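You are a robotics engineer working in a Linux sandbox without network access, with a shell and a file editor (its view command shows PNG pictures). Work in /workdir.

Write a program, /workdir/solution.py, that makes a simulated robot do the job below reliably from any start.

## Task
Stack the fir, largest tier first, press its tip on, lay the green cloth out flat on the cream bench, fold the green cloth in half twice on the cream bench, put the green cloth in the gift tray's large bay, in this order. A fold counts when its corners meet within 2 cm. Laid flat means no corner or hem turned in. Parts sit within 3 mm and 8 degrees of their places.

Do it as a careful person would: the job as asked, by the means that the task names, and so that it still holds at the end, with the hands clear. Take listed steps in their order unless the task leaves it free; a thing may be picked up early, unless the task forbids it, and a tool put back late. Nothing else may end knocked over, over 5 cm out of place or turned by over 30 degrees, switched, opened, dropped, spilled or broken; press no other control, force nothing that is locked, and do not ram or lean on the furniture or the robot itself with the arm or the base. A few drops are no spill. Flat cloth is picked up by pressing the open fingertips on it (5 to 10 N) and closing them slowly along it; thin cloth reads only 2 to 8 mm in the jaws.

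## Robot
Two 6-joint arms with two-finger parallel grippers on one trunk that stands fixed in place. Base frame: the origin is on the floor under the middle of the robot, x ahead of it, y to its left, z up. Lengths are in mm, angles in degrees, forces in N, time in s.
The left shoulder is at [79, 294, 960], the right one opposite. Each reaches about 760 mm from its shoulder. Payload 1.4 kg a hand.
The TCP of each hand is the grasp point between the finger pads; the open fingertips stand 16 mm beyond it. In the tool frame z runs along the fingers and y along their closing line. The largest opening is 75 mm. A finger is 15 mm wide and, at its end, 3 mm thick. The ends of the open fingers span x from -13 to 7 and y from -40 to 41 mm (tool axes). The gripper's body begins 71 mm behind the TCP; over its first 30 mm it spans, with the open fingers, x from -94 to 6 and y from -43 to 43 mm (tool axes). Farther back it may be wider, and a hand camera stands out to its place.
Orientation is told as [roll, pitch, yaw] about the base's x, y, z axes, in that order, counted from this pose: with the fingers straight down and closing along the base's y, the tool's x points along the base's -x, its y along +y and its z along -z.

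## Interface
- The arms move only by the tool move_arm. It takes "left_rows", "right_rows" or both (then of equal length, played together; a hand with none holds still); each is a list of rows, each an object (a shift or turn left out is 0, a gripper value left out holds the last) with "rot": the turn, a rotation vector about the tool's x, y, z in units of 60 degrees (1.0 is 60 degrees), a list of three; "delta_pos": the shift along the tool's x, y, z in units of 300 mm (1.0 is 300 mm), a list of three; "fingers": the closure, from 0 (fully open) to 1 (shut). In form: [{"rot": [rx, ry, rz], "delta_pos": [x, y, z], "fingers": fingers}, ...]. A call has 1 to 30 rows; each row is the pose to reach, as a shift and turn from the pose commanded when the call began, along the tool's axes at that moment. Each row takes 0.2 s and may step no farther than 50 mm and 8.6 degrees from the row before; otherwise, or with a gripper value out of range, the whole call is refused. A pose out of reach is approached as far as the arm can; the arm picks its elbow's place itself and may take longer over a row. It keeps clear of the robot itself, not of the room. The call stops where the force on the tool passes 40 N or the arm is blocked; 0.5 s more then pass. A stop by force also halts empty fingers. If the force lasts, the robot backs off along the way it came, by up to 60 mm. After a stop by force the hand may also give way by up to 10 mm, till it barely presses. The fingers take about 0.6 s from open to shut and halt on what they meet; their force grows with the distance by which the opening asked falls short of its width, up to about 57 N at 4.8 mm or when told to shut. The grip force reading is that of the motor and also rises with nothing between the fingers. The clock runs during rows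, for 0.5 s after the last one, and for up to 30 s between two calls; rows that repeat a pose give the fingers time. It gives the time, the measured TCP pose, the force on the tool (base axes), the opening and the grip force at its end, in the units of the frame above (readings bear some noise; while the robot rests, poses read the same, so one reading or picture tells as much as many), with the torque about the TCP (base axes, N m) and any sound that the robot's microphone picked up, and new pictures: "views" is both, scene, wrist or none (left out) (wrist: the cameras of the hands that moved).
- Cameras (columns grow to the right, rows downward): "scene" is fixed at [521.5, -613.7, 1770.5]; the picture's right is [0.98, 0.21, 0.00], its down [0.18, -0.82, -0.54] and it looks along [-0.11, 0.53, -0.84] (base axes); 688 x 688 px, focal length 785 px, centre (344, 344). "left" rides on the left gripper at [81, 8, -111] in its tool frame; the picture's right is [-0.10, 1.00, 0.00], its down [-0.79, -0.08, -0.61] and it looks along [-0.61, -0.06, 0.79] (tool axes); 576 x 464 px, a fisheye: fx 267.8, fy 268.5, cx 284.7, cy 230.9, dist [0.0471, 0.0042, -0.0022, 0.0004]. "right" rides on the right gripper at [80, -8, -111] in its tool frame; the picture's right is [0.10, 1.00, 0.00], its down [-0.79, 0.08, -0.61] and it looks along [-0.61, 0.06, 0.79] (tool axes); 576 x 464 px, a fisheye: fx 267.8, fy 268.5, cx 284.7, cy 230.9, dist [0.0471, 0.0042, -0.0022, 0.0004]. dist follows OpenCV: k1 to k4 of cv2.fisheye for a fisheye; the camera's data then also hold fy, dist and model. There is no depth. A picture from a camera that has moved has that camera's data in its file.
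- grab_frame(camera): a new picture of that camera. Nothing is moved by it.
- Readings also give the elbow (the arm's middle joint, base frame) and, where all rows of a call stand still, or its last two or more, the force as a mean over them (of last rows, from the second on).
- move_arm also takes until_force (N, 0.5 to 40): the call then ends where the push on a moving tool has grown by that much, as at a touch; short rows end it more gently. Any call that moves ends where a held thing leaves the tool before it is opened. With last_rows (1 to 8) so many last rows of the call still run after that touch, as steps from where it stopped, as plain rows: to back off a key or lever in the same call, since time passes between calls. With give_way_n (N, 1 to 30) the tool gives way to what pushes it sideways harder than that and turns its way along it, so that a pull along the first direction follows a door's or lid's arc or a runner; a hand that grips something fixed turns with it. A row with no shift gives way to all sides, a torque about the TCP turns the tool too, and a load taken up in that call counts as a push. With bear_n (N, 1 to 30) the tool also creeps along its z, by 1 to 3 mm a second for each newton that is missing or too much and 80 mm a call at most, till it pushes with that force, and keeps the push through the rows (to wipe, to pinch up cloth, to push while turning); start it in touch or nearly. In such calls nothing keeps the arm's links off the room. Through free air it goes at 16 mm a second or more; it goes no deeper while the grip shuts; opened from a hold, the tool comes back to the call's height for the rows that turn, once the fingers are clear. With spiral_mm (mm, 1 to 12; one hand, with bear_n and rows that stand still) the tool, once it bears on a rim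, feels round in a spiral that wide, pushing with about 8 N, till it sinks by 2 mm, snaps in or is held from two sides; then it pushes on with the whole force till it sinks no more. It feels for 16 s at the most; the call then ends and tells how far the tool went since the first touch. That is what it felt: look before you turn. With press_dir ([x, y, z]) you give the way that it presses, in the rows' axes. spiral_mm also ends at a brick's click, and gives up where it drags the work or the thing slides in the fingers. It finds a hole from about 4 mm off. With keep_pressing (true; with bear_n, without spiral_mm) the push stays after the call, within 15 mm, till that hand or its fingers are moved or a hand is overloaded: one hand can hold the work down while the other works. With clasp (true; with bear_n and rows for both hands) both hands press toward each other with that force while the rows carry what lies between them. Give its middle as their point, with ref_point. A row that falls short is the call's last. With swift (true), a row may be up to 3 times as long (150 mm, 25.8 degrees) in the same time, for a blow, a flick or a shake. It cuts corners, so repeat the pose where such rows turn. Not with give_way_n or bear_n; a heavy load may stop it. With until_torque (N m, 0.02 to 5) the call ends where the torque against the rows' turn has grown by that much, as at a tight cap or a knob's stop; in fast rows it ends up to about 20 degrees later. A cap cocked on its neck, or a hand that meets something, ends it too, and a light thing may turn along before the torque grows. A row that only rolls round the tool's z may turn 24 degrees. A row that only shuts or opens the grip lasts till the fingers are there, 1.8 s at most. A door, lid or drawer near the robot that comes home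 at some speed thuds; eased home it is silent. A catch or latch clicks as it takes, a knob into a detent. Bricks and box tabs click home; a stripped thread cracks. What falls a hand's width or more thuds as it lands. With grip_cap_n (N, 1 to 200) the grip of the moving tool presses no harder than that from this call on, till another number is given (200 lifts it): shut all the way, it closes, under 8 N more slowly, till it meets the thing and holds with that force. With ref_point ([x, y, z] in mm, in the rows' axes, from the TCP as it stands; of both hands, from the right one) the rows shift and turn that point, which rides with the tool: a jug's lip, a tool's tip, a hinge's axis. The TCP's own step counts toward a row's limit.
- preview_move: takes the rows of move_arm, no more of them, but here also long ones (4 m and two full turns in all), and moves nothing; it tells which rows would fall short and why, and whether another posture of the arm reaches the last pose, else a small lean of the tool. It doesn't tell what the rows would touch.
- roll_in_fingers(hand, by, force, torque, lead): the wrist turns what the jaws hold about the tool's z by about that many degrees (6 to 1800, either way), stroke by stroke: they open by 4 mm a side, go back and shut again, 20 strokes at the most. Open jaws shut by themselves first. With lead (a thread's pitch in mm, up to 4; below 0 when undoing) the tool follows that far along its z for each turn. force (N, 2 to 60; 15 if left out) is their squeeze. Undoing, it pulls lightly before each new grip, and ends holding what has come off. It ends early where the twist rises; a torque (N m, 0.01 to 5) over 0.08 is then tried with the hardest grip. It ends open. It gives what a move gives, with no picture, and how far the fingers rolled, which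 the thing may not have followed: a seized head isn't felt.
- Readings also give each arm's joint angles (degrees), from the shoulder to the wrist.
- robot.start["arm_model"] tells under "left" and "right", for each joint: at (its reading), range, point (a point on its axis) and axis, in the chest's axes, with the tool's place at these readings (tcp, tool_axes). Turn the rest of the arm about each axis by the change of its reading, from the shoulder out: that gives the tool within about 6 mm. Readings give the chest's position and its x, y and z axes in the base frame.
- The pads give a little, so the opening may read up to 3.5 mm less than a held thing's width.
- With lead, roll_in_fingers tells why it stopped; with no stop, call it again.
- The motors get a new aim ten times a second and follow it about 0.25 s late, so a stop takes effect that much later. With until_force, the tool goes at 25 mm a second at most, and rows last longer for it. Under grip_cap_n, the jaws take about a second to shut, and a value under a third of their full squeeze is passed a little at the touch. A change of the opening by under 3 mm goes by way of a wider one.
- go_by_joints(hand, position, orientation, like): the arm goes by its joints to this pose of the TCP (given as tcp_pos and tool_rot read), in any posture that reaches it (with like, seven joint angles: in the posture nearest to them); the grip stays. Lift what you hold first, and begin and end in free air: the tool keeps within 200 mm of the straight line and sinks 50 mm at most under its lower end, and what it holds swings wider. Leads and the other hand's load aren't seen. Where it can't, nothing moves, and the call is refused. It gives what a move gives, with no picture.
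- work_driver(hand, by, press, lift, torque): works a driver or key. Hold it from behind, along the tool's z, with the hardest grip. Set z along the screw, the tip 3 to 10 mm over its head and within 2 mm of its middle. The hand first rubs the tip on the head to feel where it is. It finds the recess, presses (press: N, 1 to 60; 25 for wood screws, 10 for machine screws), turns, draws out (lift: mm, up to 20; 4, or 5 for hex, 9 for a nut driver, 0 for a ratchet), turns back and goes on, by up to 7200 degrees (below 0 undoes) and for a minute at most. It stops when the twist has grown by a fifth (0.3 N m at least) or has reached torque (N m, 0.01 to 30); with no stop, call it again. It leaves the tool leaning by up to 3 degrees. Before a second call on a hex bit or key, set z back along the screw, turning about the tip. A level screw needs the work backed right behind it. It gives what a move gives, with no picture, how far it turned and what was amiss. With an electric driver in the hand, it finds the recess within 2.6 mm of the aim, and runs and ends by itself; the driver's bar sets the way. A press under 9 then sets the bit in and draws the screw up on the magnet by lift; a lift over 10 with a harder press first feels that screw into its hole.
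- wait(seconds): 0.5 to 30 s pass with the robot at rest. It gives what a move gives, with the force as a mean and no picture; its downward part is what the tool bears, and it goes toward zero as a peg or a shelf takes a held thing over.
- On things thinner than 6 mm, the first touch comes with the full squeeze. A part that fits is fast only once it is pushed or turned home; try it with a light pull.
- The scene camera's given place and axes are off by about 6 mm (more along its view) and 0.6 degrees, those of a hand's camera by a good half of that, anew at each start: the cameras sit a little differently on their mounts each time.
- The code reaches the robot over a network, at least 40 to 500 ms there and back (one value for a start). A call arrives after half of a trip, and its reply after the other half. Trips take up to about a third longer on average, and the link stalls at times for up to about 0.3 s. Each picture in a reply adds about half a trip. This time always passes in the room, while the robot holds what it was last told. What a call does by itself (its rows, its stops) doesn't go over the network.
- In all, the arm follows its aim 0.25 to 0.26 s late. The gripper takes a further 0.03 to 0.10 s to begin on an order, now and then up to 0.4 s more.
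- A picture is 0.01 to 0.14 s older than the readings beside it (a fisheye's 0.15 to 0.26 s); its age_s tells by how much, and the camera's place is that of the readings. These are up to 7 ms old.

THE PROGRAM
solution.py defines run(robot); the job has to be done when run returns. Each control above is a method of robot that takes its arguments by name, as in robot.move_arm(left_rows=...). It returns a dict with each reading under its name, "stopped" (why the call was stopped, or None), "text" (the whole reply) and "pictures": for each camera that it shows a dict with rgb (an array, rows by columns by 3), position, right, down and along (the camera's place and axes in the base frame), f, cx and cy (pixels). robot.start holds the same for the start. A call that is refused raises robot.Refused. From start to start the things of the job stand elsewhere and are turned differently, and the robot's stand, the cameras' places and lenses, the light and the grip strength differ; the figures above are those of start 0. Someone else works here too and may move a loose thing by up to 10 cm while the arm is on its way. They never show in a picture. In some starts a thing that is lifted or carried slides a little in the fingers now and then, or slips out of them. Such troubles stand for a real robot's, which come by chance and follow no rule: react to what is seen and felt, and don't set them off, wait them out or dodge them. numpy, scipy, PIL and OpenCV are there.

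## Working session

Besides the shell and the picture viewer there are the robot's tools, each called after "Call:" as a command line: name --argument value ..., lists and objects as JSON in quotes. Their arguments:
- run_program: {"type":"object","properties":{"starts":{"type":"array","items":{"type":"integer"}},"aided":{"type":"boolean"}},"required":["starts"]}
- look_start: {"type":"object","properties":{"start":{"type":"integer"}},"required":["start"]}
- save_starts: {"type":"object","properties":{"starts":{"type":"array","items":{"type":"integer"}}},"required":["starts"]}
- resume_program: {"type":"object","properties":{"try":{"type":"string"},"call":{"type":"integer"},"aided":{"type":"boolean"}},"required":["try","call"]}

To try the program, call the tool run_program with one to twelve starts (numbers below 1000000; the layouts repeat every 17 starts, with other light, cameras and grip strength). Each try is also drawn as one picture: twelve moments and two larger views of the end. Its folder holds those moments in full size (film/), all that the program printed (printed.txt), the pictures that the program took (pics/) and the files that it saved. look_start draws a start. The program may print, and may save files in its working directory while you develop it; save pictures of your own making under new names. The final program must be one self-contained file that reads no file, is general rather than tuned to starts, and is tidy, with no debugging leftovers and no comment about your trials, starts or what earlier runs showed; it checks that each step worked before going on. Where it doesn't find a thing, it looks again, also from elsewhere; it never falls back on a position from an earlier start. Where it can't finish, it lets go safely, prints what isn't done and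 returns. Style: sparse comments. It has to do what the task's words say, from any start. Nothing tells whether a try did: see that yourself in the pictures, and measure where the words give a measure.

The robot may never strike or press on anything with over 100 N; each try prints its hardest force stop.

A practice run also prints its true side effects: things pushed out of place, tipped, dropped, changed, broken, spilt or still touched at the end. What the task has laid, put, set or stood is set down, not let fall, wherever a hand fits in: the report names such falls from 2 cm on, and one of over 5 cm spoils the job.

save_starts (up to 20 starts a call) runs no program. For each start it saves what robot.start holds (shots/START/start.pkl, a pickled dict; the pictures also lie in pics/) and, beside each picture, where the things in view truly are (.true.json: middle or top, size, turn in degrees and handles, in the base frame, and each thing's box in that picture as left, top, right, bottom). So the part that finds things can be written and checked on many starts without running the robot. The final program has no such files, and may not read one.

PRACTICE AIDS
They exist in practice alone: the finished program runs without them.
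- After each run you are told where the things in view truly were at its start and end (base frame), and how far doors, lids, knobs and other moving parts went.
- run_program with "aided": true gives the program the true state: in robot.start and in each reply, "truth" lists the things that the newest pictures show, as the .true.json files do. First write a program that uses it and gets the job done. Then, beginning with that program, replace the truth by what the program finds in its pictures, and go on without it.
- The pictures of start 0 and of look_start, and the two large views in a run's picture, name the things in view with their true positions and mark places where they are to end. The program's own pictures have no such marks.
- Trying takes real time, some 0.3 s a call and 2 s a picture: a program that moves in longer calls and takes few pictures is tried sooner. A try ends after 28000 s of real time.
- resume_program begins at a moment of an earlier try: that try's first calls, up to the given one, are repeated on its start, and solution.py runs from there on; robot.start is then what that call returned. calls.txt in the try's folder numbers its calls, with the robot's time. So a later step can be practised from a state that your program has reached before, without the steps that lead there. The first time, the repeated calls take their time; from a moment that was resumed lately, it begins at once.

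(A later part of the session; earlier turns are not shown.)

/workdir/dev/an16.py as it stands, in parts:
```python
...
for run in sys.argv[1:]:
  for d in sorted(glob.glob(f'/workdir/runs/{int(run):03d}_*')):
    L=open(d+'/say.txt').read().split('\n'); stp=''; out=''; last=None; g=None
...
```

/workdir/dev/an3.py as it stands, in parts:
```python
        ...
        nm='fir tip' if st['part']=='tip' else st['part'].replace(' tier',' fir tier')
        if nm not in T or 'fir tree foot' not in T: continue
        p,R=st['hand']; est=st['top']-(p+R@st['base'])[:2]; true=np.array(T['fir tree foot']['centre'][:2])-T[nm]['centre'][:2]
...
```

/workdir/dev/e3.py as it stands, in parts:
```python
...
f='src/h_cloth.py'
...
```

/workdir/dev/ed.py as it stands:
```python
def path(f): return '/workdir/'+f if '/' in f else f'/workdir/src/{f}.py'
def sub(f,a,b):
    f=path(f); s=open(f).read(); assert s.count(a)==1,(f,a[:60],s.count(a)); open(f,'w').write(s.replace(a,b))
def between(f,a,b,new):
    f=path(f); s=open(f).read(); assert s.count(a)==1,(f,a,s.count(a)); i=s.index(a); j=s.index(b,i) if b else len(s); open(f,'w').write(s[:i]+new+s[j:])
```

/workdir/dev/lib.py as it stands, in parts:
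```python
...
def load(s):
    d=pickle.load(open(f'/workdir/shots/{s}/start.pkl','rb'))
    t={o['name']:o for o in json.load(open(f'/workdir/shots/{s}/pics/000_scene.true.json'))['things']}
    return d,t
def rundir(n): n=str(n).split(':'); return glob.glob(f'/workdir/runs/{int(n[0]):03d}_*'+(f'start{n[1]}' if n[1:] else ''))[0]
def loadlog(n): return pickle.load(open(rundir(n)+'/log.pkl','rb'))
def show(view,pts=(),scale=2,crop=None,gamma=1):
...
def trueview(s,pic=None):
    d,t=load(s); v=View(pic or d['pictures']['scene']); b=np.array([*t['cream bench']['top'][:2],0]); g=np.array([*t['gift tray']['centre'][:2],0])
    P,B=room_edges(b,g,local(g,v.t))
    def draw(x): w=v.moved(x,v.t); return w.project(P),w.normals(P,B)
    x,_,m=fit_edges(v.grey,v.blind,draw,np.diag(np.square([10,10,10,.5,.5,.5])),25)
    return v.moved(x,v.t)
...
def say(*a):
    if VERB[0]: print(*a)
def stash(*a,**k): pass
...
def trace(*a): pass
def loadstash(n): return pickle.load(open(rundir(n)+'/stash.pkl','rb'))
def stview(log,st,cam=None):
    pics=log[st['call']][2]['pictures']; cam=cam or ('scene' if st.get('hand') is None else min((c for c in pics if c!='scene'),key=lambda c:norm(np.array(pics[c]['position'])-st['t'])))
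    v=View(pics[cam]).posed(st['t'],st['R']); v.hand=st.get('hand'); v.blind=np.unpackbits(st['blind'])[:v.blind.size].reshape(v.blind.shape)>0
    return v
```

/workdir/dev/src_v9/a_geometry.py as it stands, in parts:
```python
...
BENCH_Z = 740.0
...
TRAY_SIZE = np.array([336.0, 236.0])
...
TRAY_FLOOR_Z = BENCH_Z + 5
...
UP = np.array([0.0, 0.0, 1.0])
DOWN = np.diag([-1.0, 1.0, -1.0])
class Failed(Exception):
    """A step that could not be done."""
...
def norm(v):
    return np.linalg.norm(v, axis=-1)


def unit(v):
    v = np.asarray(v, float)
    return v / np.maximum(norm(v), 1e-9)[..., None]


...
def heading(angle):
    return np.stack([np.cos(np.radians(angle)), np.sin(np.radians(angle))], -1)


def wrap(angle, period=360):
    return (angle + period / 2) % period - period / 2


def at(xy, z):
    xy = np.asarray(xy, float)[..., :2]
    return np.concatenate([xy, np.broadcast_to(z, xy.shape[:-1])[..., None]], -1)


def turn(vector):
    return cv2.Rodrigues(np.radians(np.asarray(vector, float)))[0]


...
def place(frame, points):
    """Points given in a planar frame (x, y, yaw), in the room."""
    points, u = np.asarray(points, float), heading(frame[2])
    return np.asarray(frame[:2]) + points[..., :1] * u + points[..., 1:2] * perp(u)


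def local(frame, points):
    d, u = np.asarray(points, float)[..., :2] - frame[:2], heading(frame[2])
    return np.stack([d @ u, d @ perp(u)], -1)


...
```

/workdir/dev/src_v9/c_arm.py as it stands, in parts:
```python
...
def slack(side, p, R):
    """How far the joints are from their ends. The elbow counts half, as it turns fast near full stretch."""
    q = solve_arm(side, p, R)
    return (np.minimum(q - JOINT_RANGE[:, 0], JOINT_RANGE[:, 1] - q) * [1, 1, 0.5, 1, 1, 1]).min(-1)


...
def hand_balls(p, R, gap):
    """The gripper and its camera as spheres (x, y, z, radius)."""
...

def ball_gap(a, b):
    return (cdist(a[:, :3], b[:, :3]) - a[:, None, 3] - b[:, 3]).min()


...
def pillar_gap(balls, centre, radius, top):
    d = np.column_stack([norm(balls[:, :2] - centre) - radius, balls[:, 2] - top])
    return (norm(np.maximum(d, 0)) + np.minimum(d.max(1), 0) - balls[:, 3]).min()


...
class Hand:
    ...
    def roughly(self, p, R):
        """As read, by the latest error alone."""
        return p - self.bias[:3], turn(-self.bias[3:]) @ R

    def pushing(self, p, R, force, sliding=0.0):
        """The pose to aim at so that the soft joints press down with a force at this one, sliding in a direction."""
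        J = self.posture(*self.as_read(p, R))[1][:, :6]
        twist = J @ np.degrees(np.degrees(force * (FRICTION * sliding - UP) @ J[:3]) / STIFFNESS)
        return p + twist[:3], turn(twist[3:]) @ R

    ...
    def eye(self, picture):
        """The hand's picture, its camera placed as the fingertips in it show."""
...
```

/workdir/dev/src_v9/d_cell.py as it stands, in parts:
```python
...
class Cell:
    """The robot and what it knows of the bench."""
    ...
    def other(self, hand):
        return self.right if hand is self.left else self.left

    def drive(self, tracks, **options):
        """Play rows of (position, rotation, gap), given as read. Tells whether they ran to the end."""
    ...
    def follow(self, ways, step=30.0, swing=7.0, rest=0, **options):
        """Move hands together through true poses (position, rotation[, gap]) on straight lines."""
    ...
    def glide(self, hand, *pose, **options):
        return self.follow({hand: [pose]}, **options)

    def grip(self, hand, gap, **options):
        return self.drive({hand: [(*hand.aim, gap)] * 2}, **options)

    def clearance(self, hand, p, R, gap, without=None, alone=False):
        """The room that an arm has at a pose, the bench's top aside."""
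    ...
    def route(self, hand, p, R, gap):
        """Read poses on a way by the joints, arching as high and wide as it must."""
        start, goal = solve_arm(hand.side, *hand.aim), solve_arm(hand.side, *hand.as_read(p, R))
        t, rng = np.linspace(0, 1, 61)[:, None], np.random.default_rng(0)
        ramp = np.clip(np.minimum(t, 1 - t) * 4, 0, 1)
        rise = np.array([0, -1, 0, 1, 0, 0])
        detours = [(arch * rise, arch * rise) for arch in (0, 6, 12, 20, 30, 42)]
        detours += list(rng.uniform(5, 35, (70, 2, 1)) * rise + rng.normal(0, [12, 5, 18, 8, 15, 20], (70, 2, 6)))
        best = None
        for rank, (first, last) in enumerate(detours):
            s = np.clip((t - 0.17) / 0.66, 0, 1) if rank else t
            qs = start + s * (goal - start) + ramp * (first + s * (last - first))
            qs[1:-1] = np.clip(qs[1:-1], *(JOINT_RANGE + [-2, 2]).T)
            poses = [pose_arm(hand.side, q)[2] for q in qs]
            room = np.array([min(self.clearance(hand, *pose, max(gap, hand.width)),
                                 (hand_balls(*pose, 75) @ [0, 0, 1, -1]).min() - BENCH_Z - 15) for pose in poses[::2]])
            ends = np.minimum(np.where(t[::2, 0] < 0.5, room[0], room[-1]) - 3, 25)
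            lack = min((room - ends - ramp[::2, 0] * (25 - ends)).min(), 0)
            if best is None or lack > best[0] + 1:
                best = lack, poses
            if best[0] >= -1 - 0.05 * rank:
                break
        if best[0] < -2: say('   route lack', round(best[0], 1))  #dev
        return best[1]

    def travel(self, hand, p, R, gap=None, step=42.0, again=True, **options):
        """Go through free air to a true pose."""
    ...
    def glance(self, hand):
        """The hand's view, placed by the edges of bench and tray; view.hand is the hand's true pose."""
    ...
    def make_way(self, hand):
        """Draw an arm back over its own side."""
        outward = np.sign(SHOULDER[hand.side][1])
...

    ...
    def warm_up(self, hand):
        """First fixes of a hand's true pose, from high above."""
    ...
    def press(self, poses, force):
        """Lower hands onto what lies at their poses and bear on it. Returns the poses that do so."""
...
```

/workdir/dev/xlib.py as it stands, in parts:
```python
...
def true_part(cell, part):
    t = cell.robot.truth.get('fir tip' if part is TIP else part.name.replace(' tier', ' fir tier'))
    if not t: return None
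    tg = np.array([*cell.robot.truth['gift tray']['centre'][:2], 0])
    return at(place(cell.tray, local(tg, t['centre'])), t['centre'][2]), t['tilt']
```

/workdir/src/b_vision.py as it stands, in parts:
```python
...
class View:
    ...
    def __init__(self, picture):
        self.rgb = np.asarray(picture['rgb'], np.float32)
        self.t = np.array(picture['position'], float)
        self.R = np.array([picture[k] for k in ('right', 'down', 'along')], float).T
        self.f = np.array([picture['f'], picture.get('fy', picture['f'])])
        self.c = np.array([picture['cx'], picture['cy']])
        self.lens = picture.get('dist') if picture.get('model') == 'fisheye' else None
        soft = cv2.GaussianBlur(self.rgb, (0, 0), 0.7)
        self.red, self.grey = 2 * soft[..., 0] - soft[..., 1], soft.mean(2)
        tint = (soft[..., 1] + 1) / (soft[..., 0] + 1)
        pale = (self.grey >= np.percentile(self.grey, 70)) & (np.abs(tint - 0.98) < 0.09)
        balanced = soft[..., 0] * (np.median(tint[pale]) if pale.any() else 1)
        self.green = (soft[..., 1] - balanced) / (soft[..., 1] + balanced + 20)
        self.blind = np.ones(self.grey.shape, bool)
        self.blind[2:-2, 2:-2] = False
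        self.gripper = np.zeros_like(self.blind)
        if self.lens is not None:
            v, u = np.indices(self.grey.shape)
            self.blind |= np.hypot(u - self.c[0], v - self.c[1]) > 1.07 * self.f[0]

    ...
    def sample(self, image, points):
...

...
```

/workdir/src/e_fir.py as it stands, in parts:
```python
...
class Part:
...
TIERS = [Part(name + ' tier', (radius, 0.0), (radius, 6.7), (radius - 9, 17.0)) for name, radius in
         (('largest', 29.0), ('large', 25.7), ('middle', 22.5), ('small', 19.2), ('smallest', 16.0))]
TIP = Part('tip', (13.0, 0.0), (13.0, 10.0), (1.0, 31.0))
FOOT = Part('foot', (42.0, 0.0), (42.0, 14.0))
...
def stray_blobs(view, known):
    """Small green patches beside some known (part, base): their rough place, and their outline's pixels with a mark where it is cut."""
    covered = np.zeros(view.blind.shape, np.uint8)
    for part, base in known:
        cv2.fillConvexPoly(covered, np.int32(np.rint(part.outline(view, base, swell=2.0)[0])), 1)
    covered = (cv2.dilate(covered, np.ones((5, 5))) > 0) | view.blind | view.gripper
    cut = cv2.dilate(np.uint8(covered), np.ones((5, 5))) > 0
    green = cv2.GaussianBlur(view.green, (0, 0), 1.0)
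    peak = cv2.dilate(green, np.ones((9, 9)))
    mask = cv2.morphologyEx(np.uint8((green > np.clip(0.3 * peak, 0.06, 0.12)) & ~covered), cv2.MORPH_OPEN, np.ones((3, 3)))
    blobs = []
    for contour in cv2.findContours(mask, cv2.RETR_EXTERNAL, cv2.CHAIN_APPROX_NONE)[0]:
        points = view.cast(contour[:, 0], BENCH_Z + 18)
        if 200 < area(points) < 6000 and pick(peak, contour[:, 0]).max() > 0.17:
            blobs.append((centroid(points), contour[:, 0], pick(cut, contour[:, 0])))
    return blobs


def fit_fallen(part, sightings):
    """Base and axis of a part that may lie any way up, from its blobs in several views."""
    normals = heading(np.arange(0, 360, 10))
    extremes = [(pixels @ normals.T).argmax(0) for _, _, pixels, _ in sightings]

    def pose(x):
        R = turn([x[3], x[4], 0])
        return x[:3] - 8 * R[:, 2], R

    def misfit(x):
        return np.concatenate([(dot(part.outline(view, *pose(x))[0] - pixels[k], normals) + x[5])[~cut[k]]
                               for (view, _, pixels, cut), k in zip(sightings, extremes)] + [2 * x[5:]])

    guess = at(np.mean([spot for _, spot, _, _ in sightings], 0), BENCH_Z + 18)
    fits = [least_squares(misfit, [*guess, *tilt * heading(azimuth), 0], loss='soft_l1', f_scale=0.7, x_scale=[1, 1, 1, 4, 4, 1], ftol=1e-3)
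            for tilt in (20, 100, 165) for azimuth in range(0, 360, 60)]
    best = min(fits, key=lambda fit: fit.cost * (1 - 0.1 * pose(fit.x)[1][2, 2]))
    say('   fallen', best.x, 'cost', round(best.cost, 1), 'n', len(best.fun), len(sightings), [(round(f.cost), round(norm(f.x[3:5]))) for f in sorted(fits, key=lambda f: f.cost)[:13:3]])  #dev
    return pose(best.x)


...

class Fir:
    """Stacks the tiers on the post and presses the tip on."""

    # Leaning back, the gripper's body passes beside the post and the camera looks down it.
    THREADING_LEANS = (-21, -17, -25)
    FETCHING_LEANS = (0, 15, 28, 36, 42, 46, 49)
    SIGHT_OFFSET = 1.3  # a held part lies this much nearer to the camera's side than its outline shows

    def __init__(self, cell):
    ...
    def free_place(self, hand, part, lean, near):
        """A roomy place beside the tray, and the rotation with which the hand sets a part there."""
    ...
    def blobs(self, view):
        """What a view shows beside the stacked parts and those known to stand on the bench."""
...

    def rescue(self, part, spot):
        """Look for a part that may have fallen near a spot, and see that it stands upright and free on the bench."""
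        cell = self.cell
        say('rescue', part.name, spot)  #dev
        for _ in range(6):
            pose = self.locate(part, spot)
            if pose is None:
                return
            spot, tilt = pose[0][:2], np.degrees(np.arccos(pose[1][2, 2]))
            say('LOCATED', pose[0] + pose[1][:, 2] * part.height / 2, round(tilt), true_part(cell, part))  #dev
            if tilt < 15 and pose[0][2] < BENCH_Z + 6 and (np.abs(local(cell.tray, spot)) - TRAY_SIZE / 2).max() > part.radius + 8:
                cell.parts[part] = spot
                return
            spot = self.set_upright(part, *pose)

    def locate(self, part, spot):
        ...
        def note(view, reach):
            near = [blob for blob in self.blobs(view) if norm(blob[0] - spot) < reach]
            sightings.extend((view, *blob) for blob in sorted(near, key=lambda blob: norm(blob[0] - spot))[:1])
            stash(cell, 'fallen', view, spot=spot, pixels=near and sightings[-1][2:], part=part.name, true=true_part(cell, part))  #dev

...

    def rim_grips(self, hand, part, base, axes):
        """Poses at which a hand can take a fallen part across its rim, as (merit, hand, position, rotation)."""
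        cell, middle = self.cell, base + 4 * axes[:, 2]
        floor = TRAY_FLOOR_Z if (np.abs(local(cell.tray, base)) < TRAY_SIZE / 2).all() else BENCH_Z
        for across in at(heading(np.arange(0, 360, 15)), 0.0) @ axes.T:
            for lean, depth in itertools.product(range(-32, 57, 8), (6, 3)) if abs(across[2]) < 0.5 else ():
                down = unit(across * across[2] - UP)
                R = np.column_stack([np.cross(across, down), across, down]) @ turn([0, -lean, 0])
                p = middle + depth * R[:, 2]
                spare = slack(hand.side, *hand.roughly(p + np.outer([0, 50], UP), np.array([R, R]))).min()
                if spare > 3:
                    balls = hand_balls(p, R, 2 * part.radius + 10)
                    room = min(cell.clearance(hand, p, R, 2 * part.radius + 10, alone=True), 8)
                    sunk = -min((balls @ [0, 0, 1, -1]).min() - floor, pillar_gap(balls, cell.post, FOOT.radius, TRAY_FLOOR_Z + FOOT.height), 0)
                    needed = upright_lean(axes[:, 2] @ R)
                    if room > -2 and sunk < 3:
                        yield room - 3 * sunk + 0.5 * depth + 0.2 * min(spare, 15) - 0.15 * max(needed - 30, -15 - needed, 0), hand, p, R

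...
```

View /workdir/dev/a.jpg

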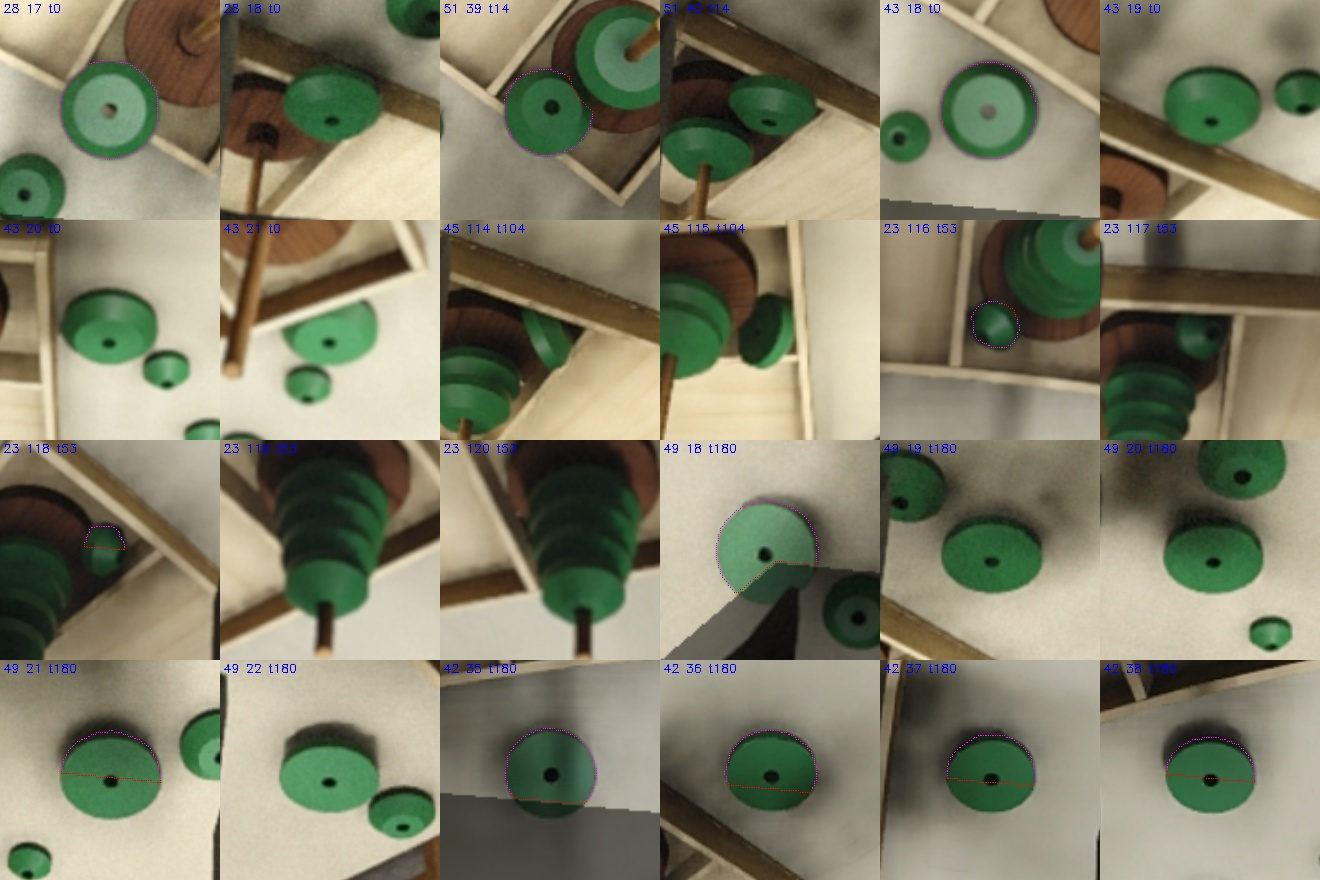

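```bash
cd /workdir/dev; python3 - <<'E'
from ed import *
sub('e_fir',"> 0) | view.blind | view.gripper\n","> 0) | view.blind\n")
sub('b_vision',"        self.gripper = np.zeros_like(self.blind)\n","")
sub('e_fir',"np.clip(0.3 * peak, 0.06, 0.12)","np.clip(0.45 * peak, 0.07, 0.16)")
between('e_fir',"    guess = at(np.mean([spot for","class Fir:",'''    def cost(fit):
        """Outlines hardly tell a tier's top from its bottom; the place of the hole does."""
        base, R = pose(fit.x)
        holes = [view.sample(view.rgb[..., 1] - view.rgb[..., 0], base + part.height * R[:, 2] * ((view.t - base) @ R[:, 2] > 0))
                 for view, *_ in sightings]
        return (fit.cost + 5) * (1 if part is TIP else np.mean(np.maximum(holes, 0)) + 10)

    guess = at(np.mean([spot for _, spot, _, _ in sightings], 0), BENCH_Z + 18)
    fits = [least_squares(misfit, [*guess, *tilt * heading(azimuth), 0], loss='cauchy', x_scale=[1, 1, 1, 4, 4, 1], ftol=1e-3)
            for tilt in (20, 100, 165) for azimuth in range(0, 360, 60)]
    say('   fallen', len(sightings), [(round(f.cost), round(cost(f)), round(norm(f.x[3:5]))) for f in sorted(fits, key=cost)[:16:3]])  #dev
    return pose(min(fits, key=cost).x)


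''')
between('e_fir',"    def rim_grips(",None,'''    def fallen_grips(self, hand, part, base, axes):
        """Ways to take a fallen part across its rim or its faces, as (merit, hand, position, rotation, width)."""
        cell, axis = self.cell, axes[:, 2]
        floor = TRAY_FLOOR_Z if (np.abs(local(cell.tray, base)) < TRAY_SIZE / 2).all() else BENCH_Z
        spans = [(across, base + 4 * axis, 2 * part.radius, (6, 2)) for across in at(heading(np.arange(0, 360, 15)), 0.0) @ axes.T]
        if part is not TIP:
            spans += [(across, base + part.height / 2 * axis, part.height, (3, 15 - part.radius)) for across in (axis, -axis)]
        for across, middle, width, depths in (span for span in spans if abs(span[0][2]) < 0.8):
            down = unit(across * across[2] - UP)
            for lean, depth in itertools.product(range(-32, 53, 7), depths):
                R = np.column_stack([np.cross(across, down), across, down]) @ turn([0, -lean, 0])
                p = middle + depth * R[:, 2]
                spare = slack(hand.side, *hand.roughly(p + np.outer([0, 50], UP), np.array([R, R]))).min()
                if spare < 3:
                    continue
                balls, room = hand_balls(p, R, width + 8), cell.clearance(hand, p, R, width + 8, alone=True)
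                sunk = -min(lowest(balls) - floor, pillar_gap(balls, cell.post, FOOT.radius, TRAY_FLOOR_Z + FOOT.height), 0)
                askew = max(angle_between(axis, -R[:, 2]) - 32 + 10 * unit(axis @ R[:, :2])[0], 0)
                if room > -3 and sunk < 3:
                    yield min(room, 8) - 2 * sunk + 2 * (depth == depths[0]) + 0.2 * min(spare, 15) - 0.2 * askew, hand, p, R, width

    def righting_pose(self, hand, spot, points, axis, gap):
        """The pose that sets a body on a spot with its axis as nearly up as may be; both are given in the hand's frame."""
        body = hand_balls(np.zeros(3), np.eye(3), gap)
        tips = norm(body[:, [0, 2]]) < 25
        for tilt in np.linspace(min(angle_between(axis, -UP), 65), 0, 27):
            R = DOWN @ turn(tilt * unit(np.cross(UP, axis)))
            heights, bottom = body[:, :3] @ R[2] - body[:, 3], (points @ R[2]).min()
            p = at(spot, BENCH_Z - min(bottom, heights[tips].min()))
            turns = [turn(yaw * UP) @ R for yaw in range(0, 360, 15) if heights[~tips].min() > bottom + 3]
            merits = [min(self.cell.clearance(hand, p, R, gap), *(slack(hand.side, *hand.roughly(p + z * UP, R)) for z in (0, 50)))
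                      for R in turns]
            if max(merits, default=0) > 5:
                return p, turns[np.argmax(merits)]
        raise Failed('a fallen part cannot be set down')

    def set_upright(self, part, base, axes):
        """Take a fallen part and set it down on a free place, turned toward upright. Returns where it is."""
        cell = self.cell
        grips = [grip for hand in cell.hands for grip in self.fallen_grips(hand, part, base, axes)]
        if not grips:
            raise Failed(f'the fallen {part.name} is out of reach')
        _, hand, p, R, width = max(grips, key=lambda grip: grip[0] + 2 * (grip[1] is cell.right))
        say('   grip', hand.side, round(_, 1), p, Rotation.from_matrix(R @ DOWN).as_euler('xyz', degrees=True), width)  #dev
        cell.warm_up(hand)
        cell.make_way(cell.other(hand))
        above = p + 50 * UP + 15 * at(unit(base[:2] - cell.post), 0.0), R
        cell.travel(hand, *above, width + 10, views='wrist')
        cell.glance(hand)
        cell.follow({hand: [(p - 12 * R[:, 2] + 12 * UP, R), (p, R)]}, step=8, rest=2)
        cell.glide(hand, 2 * p - hand.pose[0], R, rest=1)
        cell.drive({hand: [(*hand.aim, gap) for gap in (width, 0, 0)]})
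        cell.glide(hand, *above, step=8, rest=1)
        if hand.width < 8:
            return base[:2]
        hand.load, axis, gap = part.radius, axes[:, 2] @ R, hand.width + 14
        spot = self.free_place(hand, part, 0, base[:2])[0]
        p, R = self.righting_pose(hand, spot, (base - p + part.points @ axes.T) @ R, axis, gap)
        say('   righting', round(angle_between(R @ axis, UP)), hand.width)  #dev
        cell.travel(hand, p + 40 * UP, R, step=30)
        aim = cell.press({hand: (p, R)}, 2.0)[hand][0]
        if angle_between(R @ axis, UP) > 50:
            # Held lightly and dragged on its edge, it tips over in the fingers.
            cell.grip(hand, 0, grip_cap_n=3)
            cell.glide(hand, *hand.pushing(aim - 0.7 * part.radius * at(unit(R[:2] @ axis), 0.1), R, 3), step=3, rest=1)
        cell.grip(hand, gap, grip_cap_n=200)
        hand.load = 0.0
        cell.follow({hand: [(p - 20 * R[:, 2] + 5 * UP, R), (p + 50 * UP, R)]}, step=12)
        return spot
''')
sub('e_fir',"np.degrees(np.arccos(pose[1][2, 2]))","angle_between(pose[1][:, 2], UP)")
sub('a_geometry',"def wrap(","def angle_between(a, b):\n    return np.degrees(np.arccos(np.clip(a @ b, -1, 1)))\n\n\ndef wrap(")
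sub('c_arm',"def ball_gap(","def lowest(balls):\n    return (balls[:, 2] - balls[:, 3]).min()\n\n\ndef ball_gap(")
sub('d_cell',"(hand_balls(*pose, 75) @ [0, 0, 1, -1]).min()","lowest(hand_balls(*pose, 75))")
sub('e_fir',"part=part.name, true=","part=part.name, post=cell.post, parts={p.name: c for p, c in cell.parts.items()}, true=")
E
cat > t16.py <<'E'
# offline test of locate on stashed views (other parts from the truth)
from lib import *
PARTS={p.name:p for p in TIERS+[TIP]}
run=sys.argv[1]; G=len(sys.argv)>2
for d in sorted(glob.glob(f'/workdir/runs/{int(run):03d}_*')):
    log=pickle.load(open(d+'/log.pkl','rb')); S=[s for s in pickle.load(open(d+'/stash.pkl','rb')) if s['tag']=='fallen']
    class Rb: start=log[0][2]
    groups=[]
    for s in S:
        if groups and s['call']-groups[-1][-1]['call']<3 and norm(s['true'][0]-groups[-1][-1]['true'][0])<2 and len(groups[-1])<5: groups[-1].append(s)
        else: groups.append([s])
    done=[]
    for g in groups:
        T,tilt=g[0]['true']; key=(g[0]['part'],tilt//10,T[2]//5)
        if key in done: continue
        done.append(key)
        truth={}
        for _,_,r in log[:g[0]['call']+1]:
            if r['pictures']: truth.update({o['name']:o for o in r.get('truth') or []})
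        cell=Cell(Rb); cell.bench,cell.tray=g[0]['bench'],g[0]['tray']; tg=np.array([*truth['gift tray']['centre'][:2],0]); W=lambda o:place(cell.tray,local(tg,o['centre']))
        cell.post=W(truth['fir tree foot']); part=PARTS[g[0]['part']]; fir=Fir(cell); fir.loose=fir.loose[fir.loose.index(part):]
        nm=lambda p:'fir tip' if p is TIP else p.name.replace(' tier',' fir tier')
        cell.parts={p:W(truth[nm(p)]) for p in fir.loose[1:] if nm(p) in truth}; sg=[]
        for s in g:
            v=stview(log,s); B=[b for b in fir.blobs(v) if norm(b[0]-T[:2])<55]
            if B and v.lens is not None: sg.append((v,*min(B,key=lambda b:norm(b[0]-T[:2]))))
        out=f'{d[-2:]} {g[0]["call"]} {part.name[:8]} z{T[2]:.0f} t{tilt} views {len(sg)}/{len(g)}'
        if len(sg)>1:
            base,R=fit_fallen(part,sg); out+=f' err {base+R[:,2]*part.height/2-T} t{angle_between(R[:,2],UP):.0f}'
            if G and T[2]>756:
                gs=list(fir.fallen_grips(cell.right,part,base,R)); out+=f' grips {len(gs)}'
                if gs: b=max(gs,key=lambda g:g[0]); out+=' %.1f w%d'%(b[0],b[4])
        print(out)
E
python3 t16.py 35 g
```

```text
Traceback (most recent call last):
  File "/workdir/dev/t16.py", line 29, in <module>
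    base,R=fit_fallen(part,sg); out+=f' err {base+R[:,2]*part.height/2-T} t{angle_between(R[:,2],UP):.0f}'
           ~~~~~~~~~~^^^^^^^^^
  File "/workdir/src/e_fir.py", line 134, in fit_fallen
    say('   fallen', len(sightings), [(round(f.cost), round(cost(f)), round(norm(f.x[3:5]))) for f in sorted(fits, key=cost)[:16:3]])  #dev
                                                                                                      ~~~~~~^^^^^^^^^^^^^^^^
  File "/workdir/src/e_fir.py", line 127, in cost
    holes = [view.sample(view.rgb[..., 1] - view.rgb[..., 0], base + part.height * R[:, 2] * ((view.t - base) @ R[:, 2] > 0))
             ~~~~~~~~~~~^^^^^^^^^^^^^^^^^^^^^^^^^^^^^^^^^^^^^^^^^^^^^^^^^^^^^^^^^^^^^^^^^^^^^^^^^^^^^^^^^^^^^^^^^^^^^^^^^^^^^
  File "/workdir/src/b_vision.py", line 56, in sample
    return pick(image, self.project(points))
  File "/workdir/src/b_vision.py", line 69, in pick
    return map_coordinates(image, where, order=1, mode='nearest')
RuntimeError: input and output rank must be > 0
```

```bash
cd /workdir; ls; ls src dev; wc -l src/*.py
```

```text
__pycache__
dev
pics
runs
shots
solution.py
src
start0
dev:
a.jpg
an1.py
an10.py
an11.py
an12.py
an13.py
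an14.py
an15.py
an16.py
an17.py
an2.py
an3.py
an4.py
an5.py
an6.py
an7.py
an8.py
an9.py
base0.py
blob.py
build.sh
common.py
devtail.py
e.py
e1.py
e2.py
e3.py
ed.py
film.py
fits3.pkl
last.sh
lib.py
m0.jpg
m1.jpg
m2.jpg
o1.txt
o2.txt
pnp.py
rep.py
sheet.py
src_v1
src_v2
src_v3
src_v4
src_v5
src_v6
src_v7
src_v8
src_v9
stage.py
state.py
t.py
t10.py
t11.py
t12.py
t13.py
t14.py
t15.py
t16.py
t2.py
t3.py
t4.py
t5.py
t6.py
t7.py
t8.py
t9.py
t_room.py
th_003_start0_left.pkl
th_003_start0_right.pkl
views3.pkl
x1.py
x10.py
x11.py
x12.py
x13.py
x14.py
x2.py
x3.py
x4.py
x5.py
x6.py
x7.py
x8.py
x9.py
xl2.py
xlib.py
xv.py

src:
a_geometry.py
b_vision.py
c_arm.py
d_cell.py
e_fir.py
f_shape.py
g_strokes.py
h_cloth.py
z_main.py
   120 src/a_geometry.py
   197 src/b_vision.py
   238 src/c_arm.py
   282 src/d_cell.py
   561 src/e_fir.py
   125 src/f_shape.py
   174 src/g_strokes.py
   420 src/h_cloth.py
    28 src/z_main.py
  2145 total
```

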